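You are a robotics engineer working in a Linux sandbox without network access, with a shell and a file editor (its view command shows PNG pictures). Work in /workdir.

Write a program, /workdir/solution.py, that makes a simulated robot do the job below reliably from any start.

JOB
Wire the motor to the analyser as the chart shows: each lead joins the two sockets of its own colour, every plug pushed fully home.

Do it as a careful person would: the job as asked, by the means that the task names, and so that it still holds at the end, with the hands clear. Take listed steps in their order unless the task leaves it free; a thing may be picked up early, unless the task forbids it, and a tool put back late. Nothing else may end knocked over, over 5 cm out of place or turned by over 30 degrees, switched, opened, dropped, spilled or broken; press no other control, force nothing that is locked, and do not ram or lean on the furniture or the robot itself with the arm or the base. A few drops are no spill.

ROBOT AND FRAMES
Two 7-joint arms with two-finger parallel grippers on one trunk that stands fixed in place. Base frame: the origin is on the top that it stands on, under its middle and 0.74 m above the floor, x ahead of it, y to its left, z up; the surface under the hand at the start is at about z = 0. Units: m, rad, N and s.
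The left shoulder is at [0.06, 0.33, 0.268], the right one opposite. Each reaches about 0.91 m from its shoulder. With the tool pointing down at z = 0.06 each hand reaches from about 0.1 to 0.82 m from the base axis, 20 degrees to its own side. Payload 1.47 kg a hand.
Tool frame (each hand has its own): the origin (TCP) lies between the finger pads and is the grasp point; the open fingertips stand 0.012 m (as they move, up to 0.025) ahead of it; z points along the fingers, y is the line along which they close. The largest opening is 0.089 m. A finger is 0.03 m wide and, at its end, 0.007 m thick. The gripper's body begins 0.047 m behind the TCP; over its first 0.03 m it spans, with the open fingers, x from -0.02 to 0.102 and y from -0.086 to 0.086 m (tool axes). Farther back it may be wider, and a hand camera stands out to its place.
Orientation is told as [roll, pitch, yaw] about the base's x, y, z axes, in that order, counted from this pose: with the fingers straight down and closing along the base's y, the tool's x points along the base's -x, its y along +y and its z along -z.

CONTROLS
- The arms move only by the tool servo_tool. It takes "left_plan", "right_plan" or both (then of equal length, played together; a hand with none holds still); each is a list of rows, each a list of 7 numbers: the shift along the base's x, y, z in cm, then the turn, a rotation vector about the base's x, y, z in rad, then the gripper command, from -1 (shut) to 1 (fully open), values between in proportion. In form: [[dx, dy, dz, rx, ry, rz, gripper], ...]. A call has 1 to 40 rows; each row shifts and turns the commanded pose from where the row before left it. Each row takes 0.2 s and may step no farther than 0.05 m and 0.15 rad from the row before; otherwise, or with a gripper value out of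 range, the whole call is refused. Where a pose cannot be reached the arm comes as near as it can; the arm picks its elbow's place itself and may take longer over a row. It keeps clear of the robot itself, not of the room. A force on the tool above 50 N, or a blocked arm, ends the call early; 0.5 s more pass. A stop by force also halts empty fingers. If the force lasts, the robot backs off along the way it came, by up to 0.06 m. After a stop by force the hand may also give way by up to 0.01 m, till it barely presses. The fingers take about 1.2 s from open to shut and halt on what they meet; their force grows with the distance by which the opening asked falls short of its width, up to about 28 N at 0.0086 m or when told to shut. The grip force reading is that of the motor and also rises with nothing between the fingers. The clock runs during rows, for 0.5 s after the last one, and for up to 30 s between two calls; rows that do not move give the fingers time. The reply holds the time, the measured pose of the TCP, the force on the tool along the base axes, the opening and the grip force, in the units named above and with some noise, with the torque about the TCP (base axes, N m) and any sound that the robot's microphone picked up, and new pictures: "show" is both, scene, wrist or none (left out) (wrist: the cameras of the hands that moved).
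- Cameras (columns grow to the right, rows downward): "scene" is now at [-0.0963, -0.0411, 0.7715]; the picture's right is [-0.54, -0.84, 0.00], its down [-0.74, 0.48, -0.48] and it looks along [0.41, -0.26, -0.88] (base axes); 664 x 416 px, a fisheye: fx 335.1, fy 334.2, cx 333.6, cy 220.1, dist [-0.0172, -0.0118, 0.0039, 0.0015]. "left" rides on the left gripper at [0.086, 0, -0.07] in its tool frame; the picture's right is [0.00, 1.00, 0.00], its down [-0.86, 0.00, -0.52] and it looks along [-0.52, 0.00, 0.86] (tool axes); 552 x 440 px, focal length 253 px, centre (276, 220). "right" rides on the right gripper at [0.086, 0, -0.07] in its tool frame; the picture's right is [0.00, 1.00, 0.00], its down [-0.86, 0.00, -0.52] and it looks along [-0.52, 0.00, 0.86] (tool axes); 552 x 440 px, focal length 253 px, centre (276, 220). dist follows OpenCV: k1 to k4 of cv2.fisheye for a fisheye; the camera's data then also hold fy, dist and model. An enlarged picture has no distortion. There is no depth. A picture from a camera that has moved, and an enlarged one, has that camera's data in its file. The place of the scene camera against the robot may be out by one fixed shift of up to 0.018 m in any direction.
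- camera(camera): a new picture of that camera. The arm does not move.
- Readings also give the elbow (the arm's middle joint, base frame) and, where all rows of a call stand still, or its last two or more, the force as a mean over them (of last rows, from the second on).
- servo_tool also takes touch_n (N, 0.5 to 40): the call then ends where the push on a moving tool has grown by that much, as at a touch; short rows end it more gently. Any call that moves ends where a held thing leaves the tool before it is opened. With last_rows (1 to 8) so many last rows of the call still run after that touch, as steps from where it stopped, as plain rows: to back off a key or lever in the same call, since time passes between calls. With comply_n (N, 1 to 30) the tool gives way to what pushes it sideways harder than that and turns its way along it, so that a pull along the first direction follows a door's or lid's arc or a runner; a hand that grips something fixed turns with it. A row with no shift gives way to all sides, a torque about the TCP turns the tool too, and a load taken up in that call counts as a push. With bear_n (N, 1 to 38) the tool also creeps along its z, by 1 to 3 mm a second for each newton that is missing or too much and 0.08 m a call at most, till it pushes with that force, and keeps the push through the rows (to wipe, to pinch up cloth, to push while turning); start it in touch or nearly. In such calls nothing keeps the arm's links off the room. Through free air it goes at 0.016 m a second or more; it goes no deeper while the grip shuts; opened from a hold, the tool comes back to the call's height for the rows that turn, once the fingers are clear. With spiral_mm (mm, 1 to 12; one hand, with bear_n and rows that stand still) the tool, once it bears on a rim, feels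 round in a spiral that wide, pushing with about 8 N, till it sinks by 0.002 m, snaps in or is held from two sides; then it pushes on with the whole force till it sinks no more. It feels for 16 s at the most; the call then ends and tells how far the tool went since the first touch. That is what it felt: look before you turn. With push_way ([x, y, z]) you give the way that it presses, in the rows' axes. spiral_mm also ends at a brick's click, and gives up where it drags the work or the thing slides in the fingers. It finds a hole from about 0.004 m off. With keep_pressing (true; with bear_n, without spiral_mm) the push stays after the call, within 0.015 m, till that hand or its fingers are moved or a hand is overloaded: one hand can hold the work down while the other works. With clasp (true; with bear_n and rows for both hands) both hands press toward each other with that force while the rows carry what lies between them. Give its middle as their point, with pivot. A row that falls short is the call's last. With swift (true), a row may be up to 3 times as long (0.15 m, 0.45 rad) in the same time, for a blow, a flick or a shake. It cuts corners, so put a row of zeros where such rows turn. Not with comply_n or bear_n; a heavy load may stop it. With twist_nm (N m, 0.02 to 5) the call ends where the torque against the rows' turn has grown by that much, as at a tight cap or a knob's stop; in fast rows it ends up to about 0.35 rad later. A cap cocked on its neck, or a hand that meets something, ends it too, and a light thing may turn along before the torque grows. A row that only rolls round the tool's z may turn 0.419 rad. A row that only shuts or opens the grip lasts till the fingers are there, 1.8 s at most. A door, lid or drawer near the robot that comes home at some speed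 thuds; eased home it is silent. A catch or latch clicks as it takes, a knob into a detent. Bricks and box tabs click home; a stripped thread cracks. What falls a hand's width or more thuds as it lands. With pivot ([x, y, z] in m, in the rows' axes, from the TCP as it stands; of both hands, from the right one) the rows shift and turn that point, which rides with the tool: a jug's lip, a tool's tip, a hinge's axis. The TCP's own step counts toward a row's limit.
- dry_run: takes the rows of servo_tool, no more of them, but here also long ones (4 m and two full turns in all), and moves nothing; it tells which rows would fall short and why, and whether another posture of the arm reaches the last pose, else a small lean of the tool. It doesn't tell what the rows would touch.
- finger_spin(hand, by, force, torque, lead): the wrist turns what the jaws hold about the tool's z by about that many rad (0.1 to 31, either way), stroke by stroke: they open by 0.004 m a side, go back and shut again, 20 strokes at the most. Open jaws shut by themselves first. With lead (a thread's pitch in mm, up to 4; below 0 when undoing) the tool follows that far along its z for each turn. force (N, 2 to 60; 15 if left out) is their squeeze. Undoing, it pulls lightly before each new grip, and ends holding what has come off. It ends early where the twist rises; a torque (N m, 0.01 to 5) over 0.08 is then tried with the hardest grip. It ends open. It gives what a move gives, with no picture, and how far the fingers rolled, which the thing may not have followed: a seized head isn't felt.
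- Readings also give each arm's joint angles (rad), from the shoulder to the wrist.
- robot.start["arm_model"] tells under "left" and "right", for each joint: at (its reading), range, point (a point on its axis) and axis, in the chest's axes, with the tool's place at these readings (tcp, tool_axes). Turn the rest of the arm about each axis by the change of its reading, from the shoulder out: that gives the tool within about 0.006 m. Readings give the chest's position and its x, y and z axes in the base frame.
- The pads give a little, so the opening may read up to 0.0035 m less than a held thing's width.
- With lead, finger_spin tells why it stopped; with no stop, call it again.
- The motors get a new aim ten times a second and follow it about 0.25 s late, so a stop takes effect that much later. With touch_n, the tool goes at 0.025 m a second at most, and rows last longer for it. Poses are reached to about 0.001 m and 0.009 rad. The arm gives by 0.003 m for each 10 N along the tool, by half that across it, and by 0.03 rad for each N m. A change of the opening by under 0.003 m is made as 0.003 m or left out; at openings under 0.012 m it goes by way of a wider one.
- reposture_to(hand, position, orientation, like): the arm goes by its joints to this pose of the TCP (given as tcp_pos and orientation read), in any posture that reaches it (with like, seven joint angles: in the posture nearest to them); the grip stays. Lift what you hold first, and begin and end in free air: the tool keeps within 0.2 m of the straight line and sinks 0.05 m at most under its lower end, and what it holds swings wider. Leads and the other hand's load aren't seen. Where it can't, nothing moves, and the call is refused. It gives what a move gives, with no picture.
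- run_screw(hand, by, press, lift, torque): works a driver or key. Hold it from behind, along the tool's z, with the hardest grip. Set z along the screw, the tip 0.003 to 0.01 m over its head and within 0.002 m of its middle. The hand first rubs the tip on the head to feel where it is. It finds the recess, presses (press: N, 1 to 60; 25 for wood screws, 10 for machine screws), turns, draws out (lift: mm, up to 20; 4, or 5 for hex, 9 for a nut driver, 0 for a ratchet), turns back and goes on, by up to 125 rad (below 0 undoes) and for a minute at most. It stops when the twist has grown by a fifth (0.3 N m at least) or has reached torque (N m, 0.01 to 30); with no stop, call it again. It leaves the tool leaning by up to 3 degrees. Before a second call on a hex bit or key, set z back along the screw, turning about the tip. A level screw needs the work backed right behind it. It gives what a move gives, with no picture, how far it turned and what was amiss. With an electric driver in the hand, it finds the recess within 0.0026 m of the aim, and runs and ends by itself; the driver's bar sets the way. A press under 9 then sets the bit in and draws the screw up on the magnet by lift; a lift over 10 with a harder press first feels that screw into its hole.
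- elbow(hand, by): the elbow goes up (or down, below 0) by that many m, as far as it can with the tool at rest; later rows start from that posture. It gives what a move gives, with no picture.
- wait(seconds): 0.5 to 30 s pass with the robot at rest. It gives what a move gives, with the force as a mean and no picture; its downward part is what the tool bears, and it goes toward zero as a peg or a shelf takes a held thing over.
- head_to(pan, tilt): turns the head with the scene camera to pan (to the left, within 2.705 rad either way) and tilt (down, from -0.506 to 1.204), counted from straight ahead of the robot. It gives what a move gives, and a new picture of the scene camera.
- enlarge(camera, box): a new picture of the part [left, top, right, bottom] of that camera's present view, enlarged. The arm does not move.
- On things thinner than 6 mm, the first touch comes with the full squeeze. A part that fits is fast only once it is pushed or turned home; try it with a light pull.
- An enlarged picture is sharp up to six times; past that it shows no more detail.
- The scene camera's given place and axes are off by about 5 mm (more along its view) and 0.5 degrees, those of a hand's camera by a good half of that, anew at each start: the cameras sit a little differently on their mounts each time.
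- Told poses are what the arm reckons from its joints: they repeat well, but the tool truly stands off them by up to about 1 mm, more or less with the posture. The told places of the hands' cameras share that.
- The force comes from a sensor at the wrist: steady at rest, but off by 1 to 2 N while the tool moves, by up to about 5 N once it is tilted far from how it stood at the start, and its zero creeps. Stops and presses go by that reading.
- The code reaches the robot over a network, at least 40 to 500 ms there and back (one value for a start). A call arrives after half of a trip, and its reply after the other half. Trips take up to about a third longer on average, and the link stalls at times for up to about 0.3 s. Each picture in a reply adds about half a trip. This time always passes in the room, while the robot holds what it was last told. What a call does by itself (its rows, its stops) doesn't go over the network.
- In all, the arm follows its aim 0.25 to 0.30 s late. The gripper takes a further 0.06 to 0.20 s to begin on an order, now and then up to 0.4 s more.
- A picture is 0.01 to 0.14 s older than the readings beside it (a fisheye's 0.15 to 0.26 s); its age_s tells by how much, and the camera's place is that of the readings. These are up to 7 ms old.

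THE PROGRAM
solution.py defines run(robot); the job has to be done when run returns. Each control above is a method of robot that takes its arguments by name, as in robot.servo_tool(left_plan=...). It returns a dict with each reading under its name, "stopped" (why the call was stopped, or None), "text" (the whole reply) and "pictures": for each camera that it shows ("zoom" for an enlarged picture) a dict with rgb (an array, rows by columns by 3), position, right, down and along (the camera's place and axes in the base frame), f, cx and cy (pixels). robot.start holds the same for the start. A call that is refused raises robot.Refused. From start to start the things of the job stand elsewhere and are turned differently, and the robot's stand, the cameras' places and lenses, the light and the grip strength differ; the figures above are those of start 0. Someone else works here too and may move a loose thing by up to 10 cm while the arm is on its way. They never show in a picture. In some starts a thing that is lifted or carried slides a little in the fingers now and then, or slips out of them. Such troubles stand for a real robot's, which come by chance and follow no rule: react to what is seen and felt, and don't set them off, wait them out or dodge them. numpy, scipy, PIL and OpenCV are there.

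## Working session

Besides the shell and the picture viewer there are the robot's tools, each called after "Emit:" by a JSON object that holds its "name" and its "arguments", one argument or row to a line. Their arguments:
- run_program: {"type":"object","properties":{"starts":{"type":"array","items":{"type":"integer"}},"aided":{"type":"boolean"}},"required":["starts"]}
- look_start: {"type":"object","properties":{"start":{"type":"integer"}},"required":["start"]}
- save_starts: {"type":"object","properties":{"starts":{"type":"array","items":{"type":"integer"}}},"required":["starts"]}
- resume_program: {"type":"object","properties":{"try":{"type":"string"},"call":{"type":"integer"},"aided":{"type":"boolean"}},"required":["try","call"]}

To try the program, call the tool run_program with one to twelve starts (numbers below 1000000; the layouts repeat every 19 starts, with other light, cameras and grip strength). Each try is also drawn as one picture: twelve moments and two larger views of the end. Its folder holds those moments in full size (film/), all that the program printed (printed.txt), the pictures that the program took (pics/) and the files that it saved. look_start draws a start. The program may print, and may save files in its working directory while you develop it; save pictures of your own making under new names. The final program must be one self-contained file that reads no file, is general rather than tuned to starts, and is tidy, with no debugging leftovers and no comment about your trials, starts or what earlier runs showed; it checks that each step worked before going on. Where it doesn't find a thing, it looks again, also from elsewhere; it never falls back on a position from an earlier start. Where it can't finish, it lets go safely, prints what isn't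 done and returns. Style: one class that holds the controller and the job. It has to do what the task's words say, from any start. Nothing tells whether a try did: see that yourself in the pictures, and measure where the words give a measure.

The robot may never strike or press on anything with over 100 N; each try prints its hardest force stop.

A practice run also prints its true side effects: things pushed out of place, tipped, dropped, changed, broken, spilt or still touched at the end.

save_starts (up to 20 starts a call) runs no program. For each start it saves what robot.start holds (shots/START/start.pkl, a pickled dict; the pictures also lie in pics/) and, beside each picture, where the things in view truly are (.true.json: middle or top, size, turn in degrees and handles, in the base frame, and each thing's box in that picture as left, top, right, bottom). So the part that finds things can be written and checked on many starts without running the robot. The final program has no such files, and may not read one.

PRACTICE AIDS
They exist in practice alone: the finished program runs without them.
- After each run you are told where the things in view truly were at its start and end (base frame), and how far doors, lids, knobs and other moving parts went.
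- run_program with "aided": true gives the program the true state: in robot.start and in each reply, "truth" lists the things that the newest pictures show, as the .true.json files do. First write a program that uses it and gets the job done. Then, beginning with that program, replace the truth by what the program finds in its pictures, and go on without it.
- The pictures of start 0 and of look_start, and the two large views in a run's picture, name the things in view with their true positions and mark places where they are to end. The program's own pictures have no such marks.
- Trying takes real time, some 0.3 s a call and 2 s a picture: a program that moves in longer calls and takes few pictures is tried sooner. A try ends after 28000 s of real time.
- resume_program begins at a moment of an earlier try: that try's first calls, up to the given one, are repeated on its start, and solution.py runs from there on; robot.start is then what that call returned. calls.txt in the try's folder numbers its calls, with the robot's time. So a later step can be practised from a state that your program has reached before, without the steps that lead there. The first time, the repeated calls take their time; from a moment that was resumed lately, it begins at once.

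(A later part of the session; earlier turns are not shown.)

```bash
cd /workdir; ls; ls dev dev/parts; wc -l dev/parts/*; cat dev/parts/00_head.py dev/parts/05_things.py; echo ------; cat tmp/parts_v3/05_things.py
```

```text
__pycache__
build.sh
ca.py
dev
fl.py
lg.sh
mont.py
ov.py
pics
runs
sc.py
shots
show.py
solution.py
start0
tmp
dev:
__pycache__
data.py
devrun.py
ed.py
job.py
kin.py
kin0.py
lib0.py
lib1.py
off.py
parts
vis0.py

dev/parts:
00_head.py
05_things.py
10_geometry.py
12_views.py
14_vision.py
16_plugs.py
20_class.py
30_arm.py
40_look.py
45_survey.py
50_find.py
55_plan.py
58_lead.py
60_handle.py
70_job.py
   56 dev/parts/00_head.py
   36 dev/parts/05_things.py
  106 dev/parts/10_geometry.py
   25 dev/parts/12_views.py
  214 dev/parts/14_vision.py
   86 dev/parts/16_plugs.py
   29 dev/parts/20_class.py
  234 dev/parts/30_arm.py
   33 dev/parts/40_look.py
  110 dev/parts/45_survey.py
  142 dev/parts/50_find.py
  100 dev/parts/55_plan.py
   96 dev/parts/58_lead.py
  155 dev/parts/60_handle.py
   82 dev/parts/70_job.py
 1504 total
"""Wires the motor to the analyser: every lead into the two sockets of its colour."""
from itertools import islice, permutations, product
from types import SimpleNamespace

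import cv2
import numpy as np
from scipy.spatial.transform import Rotation

HANDS = ("left", "right")
UP = np.array([0.0, 0.0, 1.0])
STILL = np.zeros(6)

# How hard the arm holds the tool against a push from below and from the side (N/m).
STIFFNESS, SIDE_STIFFNESS = 2700, 8000

# The arm at zero angles, from its shoulder.
MIRROR = {"left": -1.0, "right": 1.0}
ELBOW = np.array([0.0525, 0.0, 0.293])
WRIST = np.array([-0.025, 0.0, 0.6355])
TCP = np.array([-0.101, 0.0, 0.8823])
JOINT_POINTS = np.array([[0, 0, 0], [0, 0, 0], [0, 0, 0], ELBOW, WRIST, WRIST, TCP])
TOOL_AT_ZERO = np.diag([-1.0, -1.0, 1.0])
TOOL_DOWN = np.diag([-1.0, 1.0, -1.0])
PARKED = np.array([0.5, -0.2, -0.45, 1.7, -0.1, 1.65, -1.5])

# Balls that fill the links (link, x, y, z, radius) and the gripper's body (tool x, y, z, radius).
LINK_BALLS = np.array([
    [0, 0, 0, -0.245, 0.065], [0, 0, 0, -0.19, 0.052], [0, 0, 0, -0.14, 0.052],
    [1, 0, 0, -0.08, 0.054], [1, 0, 0, 0, 0.056], [1, 0, 0.05, 0, 0.052],
    [2, 0, 0.09, 0, 0.055], [2, 0, 0.09, 0.06, 0.052], [2, 0, 0.085, 0.125, 0.055],
    [2, 0, 0.01, 0.135, 0.054], [2, 0, 0, 0.19, 0.05],
    [3, 0.015, 0, 0.24, 0.052], [3, 0.0525, 0, 0.293, 0.054],
    [4, 0.0525, -0.075, 0.293, 0.052], [4, 0.015, -0.075, 0.345, 0.05],
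    [4, -0.025, -0.07, 0.395, 0.052], [4, -0.025, -0.01, 0.41, 0.048],
    [5, -0.025, 0, 0.47, 0.044], [5, -0.025, -0.01, 0.52, 0.046],
    [5, -0.025, -0.045, 0.575, 0.04], [5, -0.025, -0.055, 0.6355, 0.044],
    [6, -0.025, 0, 0.6355, 0.046], [6, -0.101, 0, 0.62, 0.046],
    [6, -0.09, 0, 0.665, 0.048], [6, -0.101, 0, 0.71, 0.043]])
HAND_BALLS = np.array([
    [0, 0.018, -0.135, 0.039], [0, -0.018, -0.135, 0.039], [0, 0.022, -0.1, 0.036], [0, -0.022, -0.1, 0.036],
    [0, 0.024, -0.068, 0.033], [0, -0.024, -0.068, 0.033], [0, 0.05, -0.165, 0.012], [0, -0.05, -0.165, 0.012],
    [-0.046, 0, -0.095, 0.018], [-0.046, 0, -0.11, 0.018], [0.093, 0, -0.082, 0.021], [0.06, 0, -0.105, 0.014],
    [0, 0.055, -0.045, 0.014], [0, -0.055, -0.045, 0.014], [0, 0.03, -0.028, 0.016], [0, -0.03, -0.028, 0.016]])
BULK = np.vstack([HAND_BALLS, [0, 0, -0.18, 0.055], [0, 0, -0.26, 0.065]])
BALL_LINK = np.r_[LINK_BALLS[:, 0].astype(int), np.full(len(HAND_BALLS), 7)]
BALL_RADIUS = np.r_[LINK_BALLS[:, 4], HAND_BALLS[:, 3]]
BALL_MARGIN = np.where(BALL_LINK < 7, 0.02, 0.006)
SELF_PAIRS = np.nonzero((BALL_LINK[:, None] <= 2) & (BALL_LINK[None, :] >= 5))

# The gripper: the middles of the pads' round tip corners, and balls that fill a finger (y from its pad).
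FULL_WIDTH = 0.0888
PAD_CORNERS = np.array([[-0.011, 0.0, 0.021], [0.011, 0.0, 0.021]])
FINGER_BALLS = np.array([[x, 0.0045, z, 0.0045] for x in (-0.011, 0, 0.011) for z in (0.021, 0.012, 0.002, -0.01)]
                        + [[0, 0.008, z, 0.009] for z in (0.003, -0.008)])
CAMERA_PLACE = np.array([0.086, 0.0, -0.07])

LEADS = ("black", "blue", "orange", "yellow")
PIN = {"black": 0.009, "blue": 0.014, "yellow": 0.014, "orange": 0.014}

# Each hand serves the block on its own side.
BLOCK = {"left": "motor", "right": "analyser"}
OTHER = {"left": "right", "right": "left"}
SIDE = {"left": 1.0, "right": -1.0}

# Places round the rig, in its axes, at which a lost plug is looked for.
HIDING_PLACES = np.array([(-0.1, 0.1, 0), (-0.1, -0.1, 0), (0.05, 0.2, 0), (0.05, -0.2, 0), (0.08, 0, 0),
                          (-0.15, 0.3, 0), (-0.15, -0.3, 0)])

# How far edges are looked for, step by step, from a rough and from a good guess.
ROUGH = (0.008, 0.006, 0.005, 0.004, 0.003, 0.002, 0.0012)
NEAR = (0.004, 0.003, 0.002, 0.0012, 0.0008)

# The grip for putting a plug in: the angle between fingers and pin, and the TCP in the plug's axes.
SLANT = 0.61
GRIP_PLACE = np.array([0.011, 0.0, -0.031])

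# How far a plug may have slid along itself in the fingers, and spots on both sides of its shoulder's edge.
SLIDES = (0, -0.006, 0.006)
SHOULDER_SPOTS = np.array([[(0.006, y, z) for y in (-0.003, 0.003)] for z in (-0.003, 0.003)])

# Where the free plug of a lifted lead is to hang, and the directions from which the other hand may come to it.
CATCH_PLACE = np.array([0.29, 0.0, 0.24])
CATCH_SWINGS = (1.2, 0.6, 1.8)

# Heights of the TCP: at the end of a lift, when crossing the row of sockets, and when waiting behind it.
LIFTED, CROSSING, WAITING = 0.42, 0.27, 0.18

# How far across the row from where a hole is seen the pin is tried, one after the other.
DITHER = (0, 0.0013, -0.0013, 0.0026, -0.0026, 0.0039, -0.0039, 0.0006, -0.0006)

AMPLE = 0.006
MOST_SETBACKS = 12
------
# The camera post between the arms, and the height below which cords may arch.
POST_BOXES = [((-0.05, -0.05, 0), (0.045, 0.05, 0.05)), ((-0.1, -0.035, 0.05), (0.068, 0.035, 0.115)),
              ((-0.16, -0.035, 0.1), (0.02, 0.035, 0.9))]
CORD_HEIGHT = 0.16

# The rig, from the middle of its foot: x away from the row of sockets, y toward the motor.
FACE = 0.044
ROW = -0.037
ROUND_SOCKETS = {"motor": (0.125, 0.095, 0.065), "analyser": (-0.064, -0.094, -0.124)}
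FLAT_SOCKETS = {"motor": 0.0325, "analyser": -0.032}
RIG_BOXES = [((-0.072, -0.155, 0), (0.072, 0.155, 0.008)), ((-0.063, -0.146, 0), (0.06, 0.146, FACE)),
             ((0.005, 0.05, 0), (0.06, 0.15, 0.053))]

# The chart: half its width, the length of its board, and how far that leans back.
CHART_HALF, CHART_LENGTH, CHART_LEAN = 0.21, 0.283, 0.36

# Hue of each paint in degrees: where it starts, is sure, stops being sure and ends.
HUES = {"blue": (190, 203, 240, 255), "yellow": (37, 43, 64, 74), "orange": (4, 10, 33, 39),
        "gold": (15, 28, 62, 80), "green": (85, 105, 170, 185)}
PHASES = ("blue", "yellow", "orange")

LEADS = ("black", "blue", "orange", "yellow")
PIN = {"black": 0.009, "blue": 0.014, "yellow": 0.014, "orange": 0.014}

# Places round the rig, in its axes, at which a lost plug is looked for.
HIDING_PLACES = np.array([(-0.1, 0.1, 0), (-0.1, -0.1, 0), (0.05, 0.2, 0), (0.05, -0.2, 0), (0.08, 0, 0),
                          (-0.15, 0.3, 0), (-0.15, -0.3, 0)])

# How far edges are looked for, step by step, from a rough and from a good guess.
ROUGH = (0.008, 0.006, 0.005, 0.004, 0.003, 0.002, 0.0012)
NEAR = (0.004, 0.003, 0.002, 0.0012, 0.0008)

# How far a plug may have slid along itself in the fingers.
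SLIDES = (0, -0.006, 0.006)
SHOULDER_SPOTS = np.array([[(0.006, y, z) for y in (-0.003, 0.003)] for z in (-0.003, 0.003)])

# Angles between the fingers and the pin, for putting a plug in and for moving it to a better place.
# Below zero, the hand is turned half round.
SLANTS = np.radians([35, 43, 28])
ANY_SLANT = np.radians([90, -90, 70, -110, 110, -70, 50, -130])

# How far across the row from where a hole is seen the pin is tried, one after the other.
DITHER = (0, 0.0013, -0.0013, 0.0026, -0.0026, 0.0039, -0.0039, 0.0006, -0.0006)

AMPLE = 0.006
HANGING_HEIGHT = 0.3

MOST_SETBACKS = 15
```

```bash
cd /workdir; python3 - <<'E'
old=open('tmp/parts_v3/05_things.py').read()
new=open('dev/parts/05_things.py').read()
top=old[:old.index('LEADS = ')]
open('dev/parts/05_things.py','w').write(top+new.lstrip('\n'))
E
cat build.sh; ./build.sh; cat dev/parts/10_geometry.py dev/parts/12_views.py dev/parts/14_vision.py dev/parts/16_plugs.py
```

```text
#!/bin/sh
cat /workdir/dev/parts/*.py > /workdir/dev/job.py

def unit(v):
    v = np.asarray(v, float)
    return v / np.maximum(np.linalg.norm(v, axis=-1, keepdims=True), 1e-12)


def about(axis, angle):
    """Rotation matrices about the x, y or z axis (0, 1, 2), for any array of angles."""
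    angle = np.asarray(angle, float)
    out = np.zeros(angle.shape + (3, 3))
    i, j = (axis + 1) % 3, (axis + 2) % 3
    out[..., axis, axis] = 1
    out[..., i, i] = out[..., j, j] = np.cos(angle)
    out[..., j, i] = np.sin(angle)
    out[..., i, j] = -out[..., j, i]
    return out


def apply(R, v):
    return (R @ np.asarray(v, float)[..., None])[..., 0]


def turned(vector):
    return Rotation.from_rotvec(vector).as_matrix()


def turn_between(a, b):
    return Rotation.from_matrix(b @ a.T).as_rotvec()


def joined(outer, inner):
    """The pose `inner`, given in the axes of the pose `outer`, in those that `outer` is given in."""
    return outer[0] + outer[1] @ inner[0], outer[1] @ inner[1]


def inverse(pose):
    return -pose[1].T @ pose[0], pose[1].T


def raised(pose, height):
    return pose[0] + height * UP, pose[1]


def above(pose, height):
    return np.r_[pose[0][:2], height], pose[1]


def backed(tool, distance):
    """The tool's pose moved level toward its camera's side."""
    return tool[0] + distance * unit(tool[1][:, 0] * (1, 1, 0)), tool[1]


def between(start, end, part):
    return start[0] + part * (end[0] - start[0]), turned(part * turn_between(start[1], end[1])) @ start[1]


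def wrapped(angle):
    return (angle + np.pi) % (2 * np.pi) - np.pi


def heading(v):
    return np.arctan2(v[1], v[0])


def tool_axes(yaw, lean):
    """Fingers leaning toward the camera's side, which faces the robot at yaw 0."""
    return about(2, yaw) @ about(1, lean) @ TOOL_DOWN


def nearest_hands(point):
    return HANDS if point[1] > 0 else HANDS[::-1]


def best_of(plans):
    """The first plan with ample room, else the roomiest one that has any."""
    best = None
    for plan in plans:
        if plan.room > (best.room + 0.002 if best else 0):
            best = plan
            if best.room > AMPLE:
                break
    return best


def box(low, high, origin=(0, 0, 0), axes=np.eye(3)):
    low, high = np.array(low, float), np.array(high, float)
    return origin + axes @ (low + high) / 2, axes, (high - low) / 2


def box_gap(points, boxes):
    """Signed distance from each point to the nearest box."""
    gap = np.full(points.shape[:-1], np.inf)
    for centre, axes, half in boxes:
        out = np.abs((points - centre) @ axes) - half
        gap = np.minimum(gap, np.sqrt((np.maximum(out, 0) ** 2).sum(-1)) + np.minimum(out.max(-1), 0))
    return gap


def steps(poses, shift, turn):
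    """The straight way through the poses in short steps, without the first pose."""
    out = []
    for start, end in zip(poses, poses[1:]):
        length = max(np.linalg.norm(end[0] - start[0]) / shift, np.linalg.norm(turn_between(start[1], end[1])) / turn)
        n = int(np.ceil(max(length, 1e-6)))
        out += [between(start, end, part) for part in np.arange(1, n + 1) / n]
    return out

def project(view, points):
    x, y, z = np.moveaxis((points - view["position"]) @ view["axes"], -1, 0)
    if view.get("model") == "fisheye":
        r = np.maximum(np.hypot(x, y), 1e-9)
        angle = np.arctan2(r, z)
        scale = angle * np.polyval(np.r_[view["dist"][::-1], 1], angle ** 2) / r
    else:
        scale = 1 / np.maximum(z, 1e-6)
    return np.stack([view["f"] * x * scale + view["cx"], view.get("fy", view["f"]) * y * scale + view["cy"]], -1)


def corrected(view, error):
    """The view with its camera shifted and turned on its mount."""
    mount = view["mount"]
    return dict(view, position=view["position"] + mount @ error[:3], axes=turned(mount @ error[3:]) @ view["axes"])


def sample(view, points, image=None):
    """What the picture shows at points of the room; NaN outside the picture."""
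    uv = (project(view, points) - 0.5).astype(np.float32).reshape(-1, points.shape[-2], 2)
    image = view["image"] if image is None else image
    out = cv2.remap(image, np.clip(uv, -9, 9999), None, cv2.INTER_LINEAR, borderValue=(np.nan,) * 3)
    return out.reshape(points.shape[:-1] + image.shape[2:])


def ramp(value, start, end):
    return np.clip((value - start) / (end - start), 0, 1)


def paint(colours, name):
    """How surely colours (red, green, blue from 0 to 1) are of a paint; 0 where nothing is seen."""
    flat = np.nan_to_num(colours, nan=1.0).astype(np.float32).reshape(-1, 1, 3)
    hue, saturation, value = cv2.cvtColor(flat, cv2.COLOR_RGB2HSV).reshape(-1, 3).T.reshape((3,) + colours.shape[:-1])

    def hued(name):
        a, b, c, d = HUES[name]
        return ramp(hue, a, b) * ramp(hue, d, c)

    green = hued("green") * ramp(saturation, 0.08, 0.2) * ramp(saturation * value, 0.02, 0.05)
    vivid = ramp(saturation, 0.3, 0.5) * ramp(saturation * value, 0.1, 0.2)
    if name == "green":
        return green
    if name == "black":
        return ramp(value, 0.5, 0.33) * (1 - green) * (1 - vivid)
    if name == "silver":
        return ramp(value, 0.08, 0.2) * (1 - green) * (1 - vivid)
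    if name == "white":
        return ramp(value, 0.4, 0.6) * ramp(saturation, 0.3, 0.18)
    if name == "vivid":
        return vivid * (1 - green)
    if name == "gold":
        return hued(name) * ramp(saturation, 0.1, 0.3)
    return hued(name) * vivid


def levelled(rgb):
    """A picture's colours as if it were exposed for the green table."""
    image = np.float32(rgb) / 255
    coarse = image[::6, ::6]
    table = coarse[paint(coarse, "green") > 0.8][:, 1]
    return image * float(np.clip(0.45 / np.median(table), 0.5, 1.6)) if len(table) > 100 else image


def circle(corners):
    angles = (np.arange(corners) + 0.5) * 2 * np.pi / corners
    return np.column_stack([np.cos(angles), np.sin(angles)])


def oblong(half_x, half_y, rounding):
    return np.sign(circle(12)) * (half_x - rounding, half_y - rounding) + rounding * circle(12)


def solid(*sections):
    """The corners of a convex part from its cross-sections, each a z and an outline."""
    return np.array([(x, y, z) for z, outline in sections for x, y in outline])


def plug_parts(lead):
    """A plug's body, boot and pin from the middle of its shoulder, z along the pin and y across its wider side."""
    boot = solid((-0.0342, 0.00285 * circle(12)), (-0.024, 0.0043 * circle(12))), lead
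    if lead == "black":
        body, end, tongue = oblong(0.006, 0.0085, 0.0012), oblong(0.0051, 0.0076, 0.0006), oblong(0.00225, 0.006, 0.0003)
        return [(solid((-0.024, end), (-0.023, body), (-0.001, body), (0, end)), lead), boot,
                (solid((0, tongue), (0.0075, tongue), (0.009, tongue * (0.6, 0.9))), "silver")]
    body, pin = 0.00704 * circle(8), 0.0018 * circle(12)
    return [(solid((-0.0242, 0.74 * body), (-0.022, body), (-0.0012, body), (0, 0.9 * body)), lead), boot,
            (solid((0, pin), (0.0118, pin), (0.0137, 0.68 * pin)), "gold")]


def telling_parts(lead):
    """Two sets of parts that show where a held plug is. A black plug's rear face gleams and is left out."""
    body, boot, pin = plug_parts(lead)
    if lead != "black":
        return [body, boot, pin], [pin]
    front = np.maximum(body[0], (-1, -1, -0.014)), lead
    return [front, pin], [front]


def socket_mark(y, colour):
    edge = oblong(0.008, 0.0115, 0.002) if colour == "black" else 0.00925 * circle(24)
    return solid((FACE, edge + (ROW, y))), colour


def rig_parts():
    """The marks on the rig's white faces: sockets, keys and display."""
    sockets = [socket_mark(y, "vivid") for places in ROUND_SOCKETS.values() for y in places]
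    sockets += [socket_mark(y, "black") for y in FLAT_SOCKETS.values()]
    marks = [0.005 * circle(16) + (x, -0.128) for x in (0.0195, 0.0415)] + [oblong(0.0205, 0.046, 0.0001) + (0.031, -0.066)]
    return sockets + [(solid((FACE, mark)), "black") for mark in marks]


def outline(view, parts, pose):
    """Points on a thing's outline in a view: their places on the thing, outward normals and parts' numbers."""
    p, R = pose
    pixel = np.linalg.norm(p - view["position"]) / view["f"]
    hulls = []
    for corners, _ in parts:
        uv = project(view, corners @ R.T + p).clip(-1e4, 1e4).astype(np.float32)
        order = cv2.convexHull(uv, returnPoints=False)[:, 0]
        way = np.roll(uv[order], -1, 0) - uv[order]
        hulls.append((corners[order], uv[order], np.linalg.norm(way, axis=1), unit(way)[:, ::-1] * (1, -1)))
    found = []
    for k, (corners, uv, length, normal) in enumerate(hulls):
        ends = np.cumsum(length)
        at = np.arange(0.5, ends[-1], max(0.001 / pixel, 1.5))
        side = np.searchsorted(ends, at)
        back = ((ends[side] - at) / np.maximum(length[side], 1e-9))[:, None]
        after = (side + 1) % len(uv)
        spots = uv[after] + back * (uv[side] - uv[after])
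        clear = np.ones(len(at), bool)
        for _, other, _, outward in hulls[:k] + hulls[k + 1:]:
            clear &= (spots @ outward.T - (other * outward).sum(1)).max(1) > 0.0004 / pixel
        points = corners[after] + back * (corners[side] - corners[after])
        found.append((points[clear], normal[side][clear], np.full(clear.sum(), k)))
    return [np.concatenate(column) for column in zip(*found)]


def edges(view, parts, pose, reach):
    """Looks across a thing's outline for its true edge. Gives points, normals, the edge's pixels and its strength."""
    points, normals, part = outline(view, parts, pose)
    placed = points @ pose[1].T + pose[0]
    uv = project(view, placed)
    seen = ((uv > 3) & (uv < np.array(view["image"].shape[1::-1]) - 3)).all(1)
    points, normals, part, uv = points[seen], normals[seen], part[seen], uv[seen]
    if not seen.any():
        return points, normals, uv, np.zeros(0), 1.0
    pixel = np.linalg.norm(placed[seen] - view["position"], axis=1).mean() / view["f"]
    step = max(reach / pixel / 10, 0.5)
    span, half = max(int(reach / pixel / step), 3), int(np.clip(np.ceil(1.5 / step), 2, 3))
    across = np.arange(-span - half, span + half + 1) * step
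    grid = (uv[:, None, None] - 0.5 + across[:, None, None] * normals[:, None, None]
            + max(step, 0.7) * np.array([[-1], [0], [1]]) * (normals[:, ::-1] * (1, -1))[:, None, None])
    profile = cv2.remap(view["image"], grid.astype(np.float32).reshape(len(uv), -1, 2), None, cv2.INTER_LINEAR,
                        borderMode=cv2.BORDER_REPLICATE).reshape(len(uv), -1, 3, 3).mean(2)
    window = np.lib.stride_tricks.sliding_window_view(profile, half, axis=1).mean(-1)
    inner, outer = window[:, :-half - 1], window[:, half + 1:]
    change = np.linalg.norm(inner - outer, axis=-1) / np.clip((inner + outer).mean(-1) + 0.2, 0, 1)
    gate = np.zeros_like(change)
    for name in {name for _, name in parts}:
        mine = np.isin(part, [k for k, (_, other) in enumerate(parts) if other == name])
        if mine.any():
            alike = 0.6 if name in ("gold", "silver") else 0.95
            differs = 1 - alike * paint(outer[mine], name)
            if name == "black":
                differs = np.maximum(differs, ramp(outer[mine].sum(-1) / (inner[mine].sum(-1) + 0.03), 1.2, 1.8))
            gate[mine] = paint(inner[mine], name) * differs
    near = cv2.dilate(gate, np.ones((1, 3)))
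    peak = change >= cv2.dilate(change, np.ones((1, 3)))
    strength = near * peak * ramp(change, 0.02, 0.2)
    rows = np.arange(len(uv))
    best = (strength * np.exp(-0.5 * np.linspace(-1, 1, 2 * span + 1) ** 2))[:, 1:-1].argmax(1) + 1
    before, top, after = (change[rows, best + k] for k in (-1, 0, 1))
    offset = best - span + np.clip(0.5 * (before - after) / np.minimum(before - 2 * top + after, -1e-6), -0.5, 0.5)
    return points, normals, uv + step * offset[:, None] * normals, strength[rows, best], pixel


def fit(arrange, spread, reaches=NEAR):
    """Moves models onto the edges in pictures.

    arrange(x) lists (view, parts, pose) for the parameters x, which are near zero within `spread`.
    Gives x and, for each entry of the list, the share of its outline that was found in place.
    """
    spread = np.asarray(spread, float)
    x = np.zeros(len(spread))
    for reach in reaches:
        matches = [edges(*entry, reach) for entry in arrange(x)]

        def misses(x):
            return np.concatenate([
                ((project(view, points @ R.T + p) - found) * normals).sum(1) * pixel
                for (view, _, (p, R)), (points, normals, found, _, pixel) in zip(arrange(x), matches)])

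        miss = misses(x)
        slope = np.column_stack([(misses(x + 1e-3 * nudge) - miss) / 1e-3 for nudge in np.diag(spread)])
        strength = np.concatenate([m[3] for m in matches])
        noise = np.concatenate([np.full(len(m[3]), 0.00015 + 0.3 * m[4]) for m in matches])
        change = np.zeros(len(x))
        scale = np.maximum(0.25 * reach, noise)
        for _ in range(8):
            weight = 0.15 * strength / (scale * noise) / (1 + ((miss + slope @ change) / scale) ** 2)
            change = -np.linalg.solve(slope.T * weight @ slope + np.eye(len(x)), slope.T @ (weight * miss) + x / spread)
        x = x + change * spread
    good = strength * np.exp(-0.5 * ((miss + slope @ change) / (1.3 * noise)) ** 2)
    shares = np.split(good, np.cumsum([len(m[3]) for m in matches])[:-1])
    return x, [share.sum() / max(len(share), 40) for share in shares]


def nudged(pose, x):
    """A pose shifted by x[:3] and turned by x[3:6], both along its own axes."""
    return pose[0] + pose[1] @ x[:3], pose[1] @ turned(x[3:6])


def stencil(res, *patches):
    """A pattern from patches (x from, x to, y from, y to, value); later ones cover earlier ones."""
    reach = np.abs(np.array(patches)[:, :4]).reshape(-1, 2, 2).max((0, 2))
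    x, y = np.meshgrid(*(np.arange(-n, n + 1) * res for n in np.ceil(reach / res)), indexing="ij")
    pattern = np.zeros(x.shape, np.float32)
    for x0, x1, y0, y1, value in patches:
        pattern[(x >= x0) & (x <= x1) & (y >= y0) & (y <= y1)] = value
    return np.where(pattern > 0, pattern / pattern[pattern > 0].sum(), pattern / -pattern[pattern < 0].sum())


def level_grid(middle, half, res):
    x, y = np.meshgrid(*(np.arange(-h, h, res) for h in half), indexing="ij")
    return np.stack([x, y, 0 * x], -1) + middle


def search(plan, pattern, yaws):
    """For each cell of a plan, the best score of a pattern turned about its middle, and the yaw of that."""
    size = int(np.hypot(*pattern.shape)) // 2 * 2 + 1
    scores = []
    for yaw in yaws:
        warp = cv2.getRotationMatrix2D((np.array(pattern.shape[::-1]) - 1) / 2, np.degrees(yaw), 1)
        warp[:, 2] += (size - np.array(pattern.shape[::-1])) / 2
        kernel = cv2.warpAffine(pattern, warp, (size, size))
        scores.append(cv2.filter2D(plan.astype(np.float32), -1, kernel, borderType=cv2.BORDER_CONSTANT))
    return np.max(scores, 0), np.asarray(yaws)[np.argmax(scores, 0)]


def plug_axes(direction, roll=0.0):
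    """Axes of a plug whose pin points that way: x upward, y level but for the roll."""
    across = unit(np.cross(direction, UP + 1e-6))
    return np.column_stack([np.cross(across, direction), across, direction]) @ about(2, roll)


def pin_down(swing):
    """Axes of an upright plug whose x, the side of the hand that holds it, is swung from straight ahead."""
    return about(2, swing) @ np.diag([1, -1, -1])


def good_hold():
    """A plug's pose in the tool's axes, in the grip for putting it in."""
    return inverse((GRIP_PLACE, about(1, -SLANT)))


def free_end(tool, held):
    """About where the free plug of a lead hangs: the cord leaves the held one backward and arches down."""
    p, R = joined(tool, held)
    outward = unit((-R[:, 2] - 0.2 * tool[1][:, 0]) * (1, 1, 0))
    return p + 0.06 * outward - (0.335 + 0.06 * R[2, 2]) * UP


def faced(plug, lead, side, swing):
    """A hanging plug with its x toward the hand that takes it: a flat plug decides that itself, a round one does not."""
    p, R = plug
    if lead == "black":
        swing = side * np.clip((side * heading(R[:, 0]) + 0.3) % np.pi - 0.3, -0.1, 2.6)
    across = unit(np.cross(R[:, 2], pin_down(swing)[:, 0]))
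    return p, np.column_stack([np.cross(across, R[:, 2]), across, R[:, 2]])


def pitch_of(axes):
    """The angle between the fingers and the pin of a plug whose axes are given in the tool's."""
    return np.arctan2(axes[0, 2], axes[2, 2])


def rest_height(parts, axes):
    return -min((corners @ axes[2]).min() for corners, _ in parts)


def is_lying(lead, plug):
    return plug[0][2] - rest_height(plug_parts(lead), plug[1]) < 0.007


def distinct(finds, pose_of=lambda find: find):
    """The finds without those that repeat the plug of an earlier one."""
    bodies = [p - 0.012 * R[:, 2] for p, R in map(pose_of, finds)]
    return [find for k, find in enumerate(finds) if all(np.linalg.norm(bodies[k] - b) > 0.011 for b in bodies[:k])]


def finger_hulls(width):
    """Convex parts of the gripper that its own camera sees, in tool axes."""
    hulls = [[(x, y, z) for x in (-0.04, 0.036) for y in (-0.06, 0.06) for z in (-0.06, -0.04)]]
    for side in (-1, 1):
        inner = width / 2 - 0.001
        finger = [(inner, -0.02), (inner, 0.026), (inner + 0.01, 0.026), (inner + 0.017, 0.02), (inner + 0.02, -0.03)]
        links = [(inner, -0.012), (inner + 0.02, -0.012), (0.088, -0.05), (0.01, -0.05)]
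        hulls += [[(x, side * y, z) for x in (-0.017, 0.017) for y, z in part] for part in (finger, links)]
    return [np.array(hull) for hull in hulls]


def box_corners(centre, axes, half):
    return centre + np.array([(x, y, z) for x in (-1, 1) for y in (-1, 1) for z in (-1, 1)]) * half @ axes.T


def likeness(maps, lead, middles, directions):
    """How well plugs with these body middles and pin directions agree with the paint maps of views."""
    half = 0.0085 if lead == "black" else 0.0065
    pin = 0.004 if lead == "black" else 0.0
    inside = [(s, t * half) for s in (-0.009, -0.003, 0.003, 0.009) for t in (-0.65, 0, 0.65)]
    inside += [(-0.015, -0.002), (-0.015, 0.002), (-0.019, 0), (-0.023, 0), (-0.028, 0)]
    outside = [(s, t * (half + 0.003)) for s in (-0.009, 0, 0.009) for t in (-1, 1)]
    outside += [(s, t) for s in (-0.019, 0.017, 0.021) for t in (-0.006, 0.006)] + [(0.031, 0), (0.035, 0)]
    metal = [(s, t * pin) for s in (0.016, 0.019) for t in (-1, 1)]
    s, t = np.array(inside + outside + metal).T
    a, b = len(inside), len(inside) + len(outside)
    score = 0
    for view, colours in maps:
        side = unit(np.cross(directions, middles - view["position"]))
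        points = middles[:, None] + s[:, None] * directions[:, None] + t[:, None] * side[:, None]
        seen = np.nan_to_num(sample(view, points, colours))
        score = score + seen[:, :a, 0].mean(1) - seen[:, a:b, 0].mean(1) + 0.25 * seen[:, b:, 1].mean(1)
    return score / len(maps)
```

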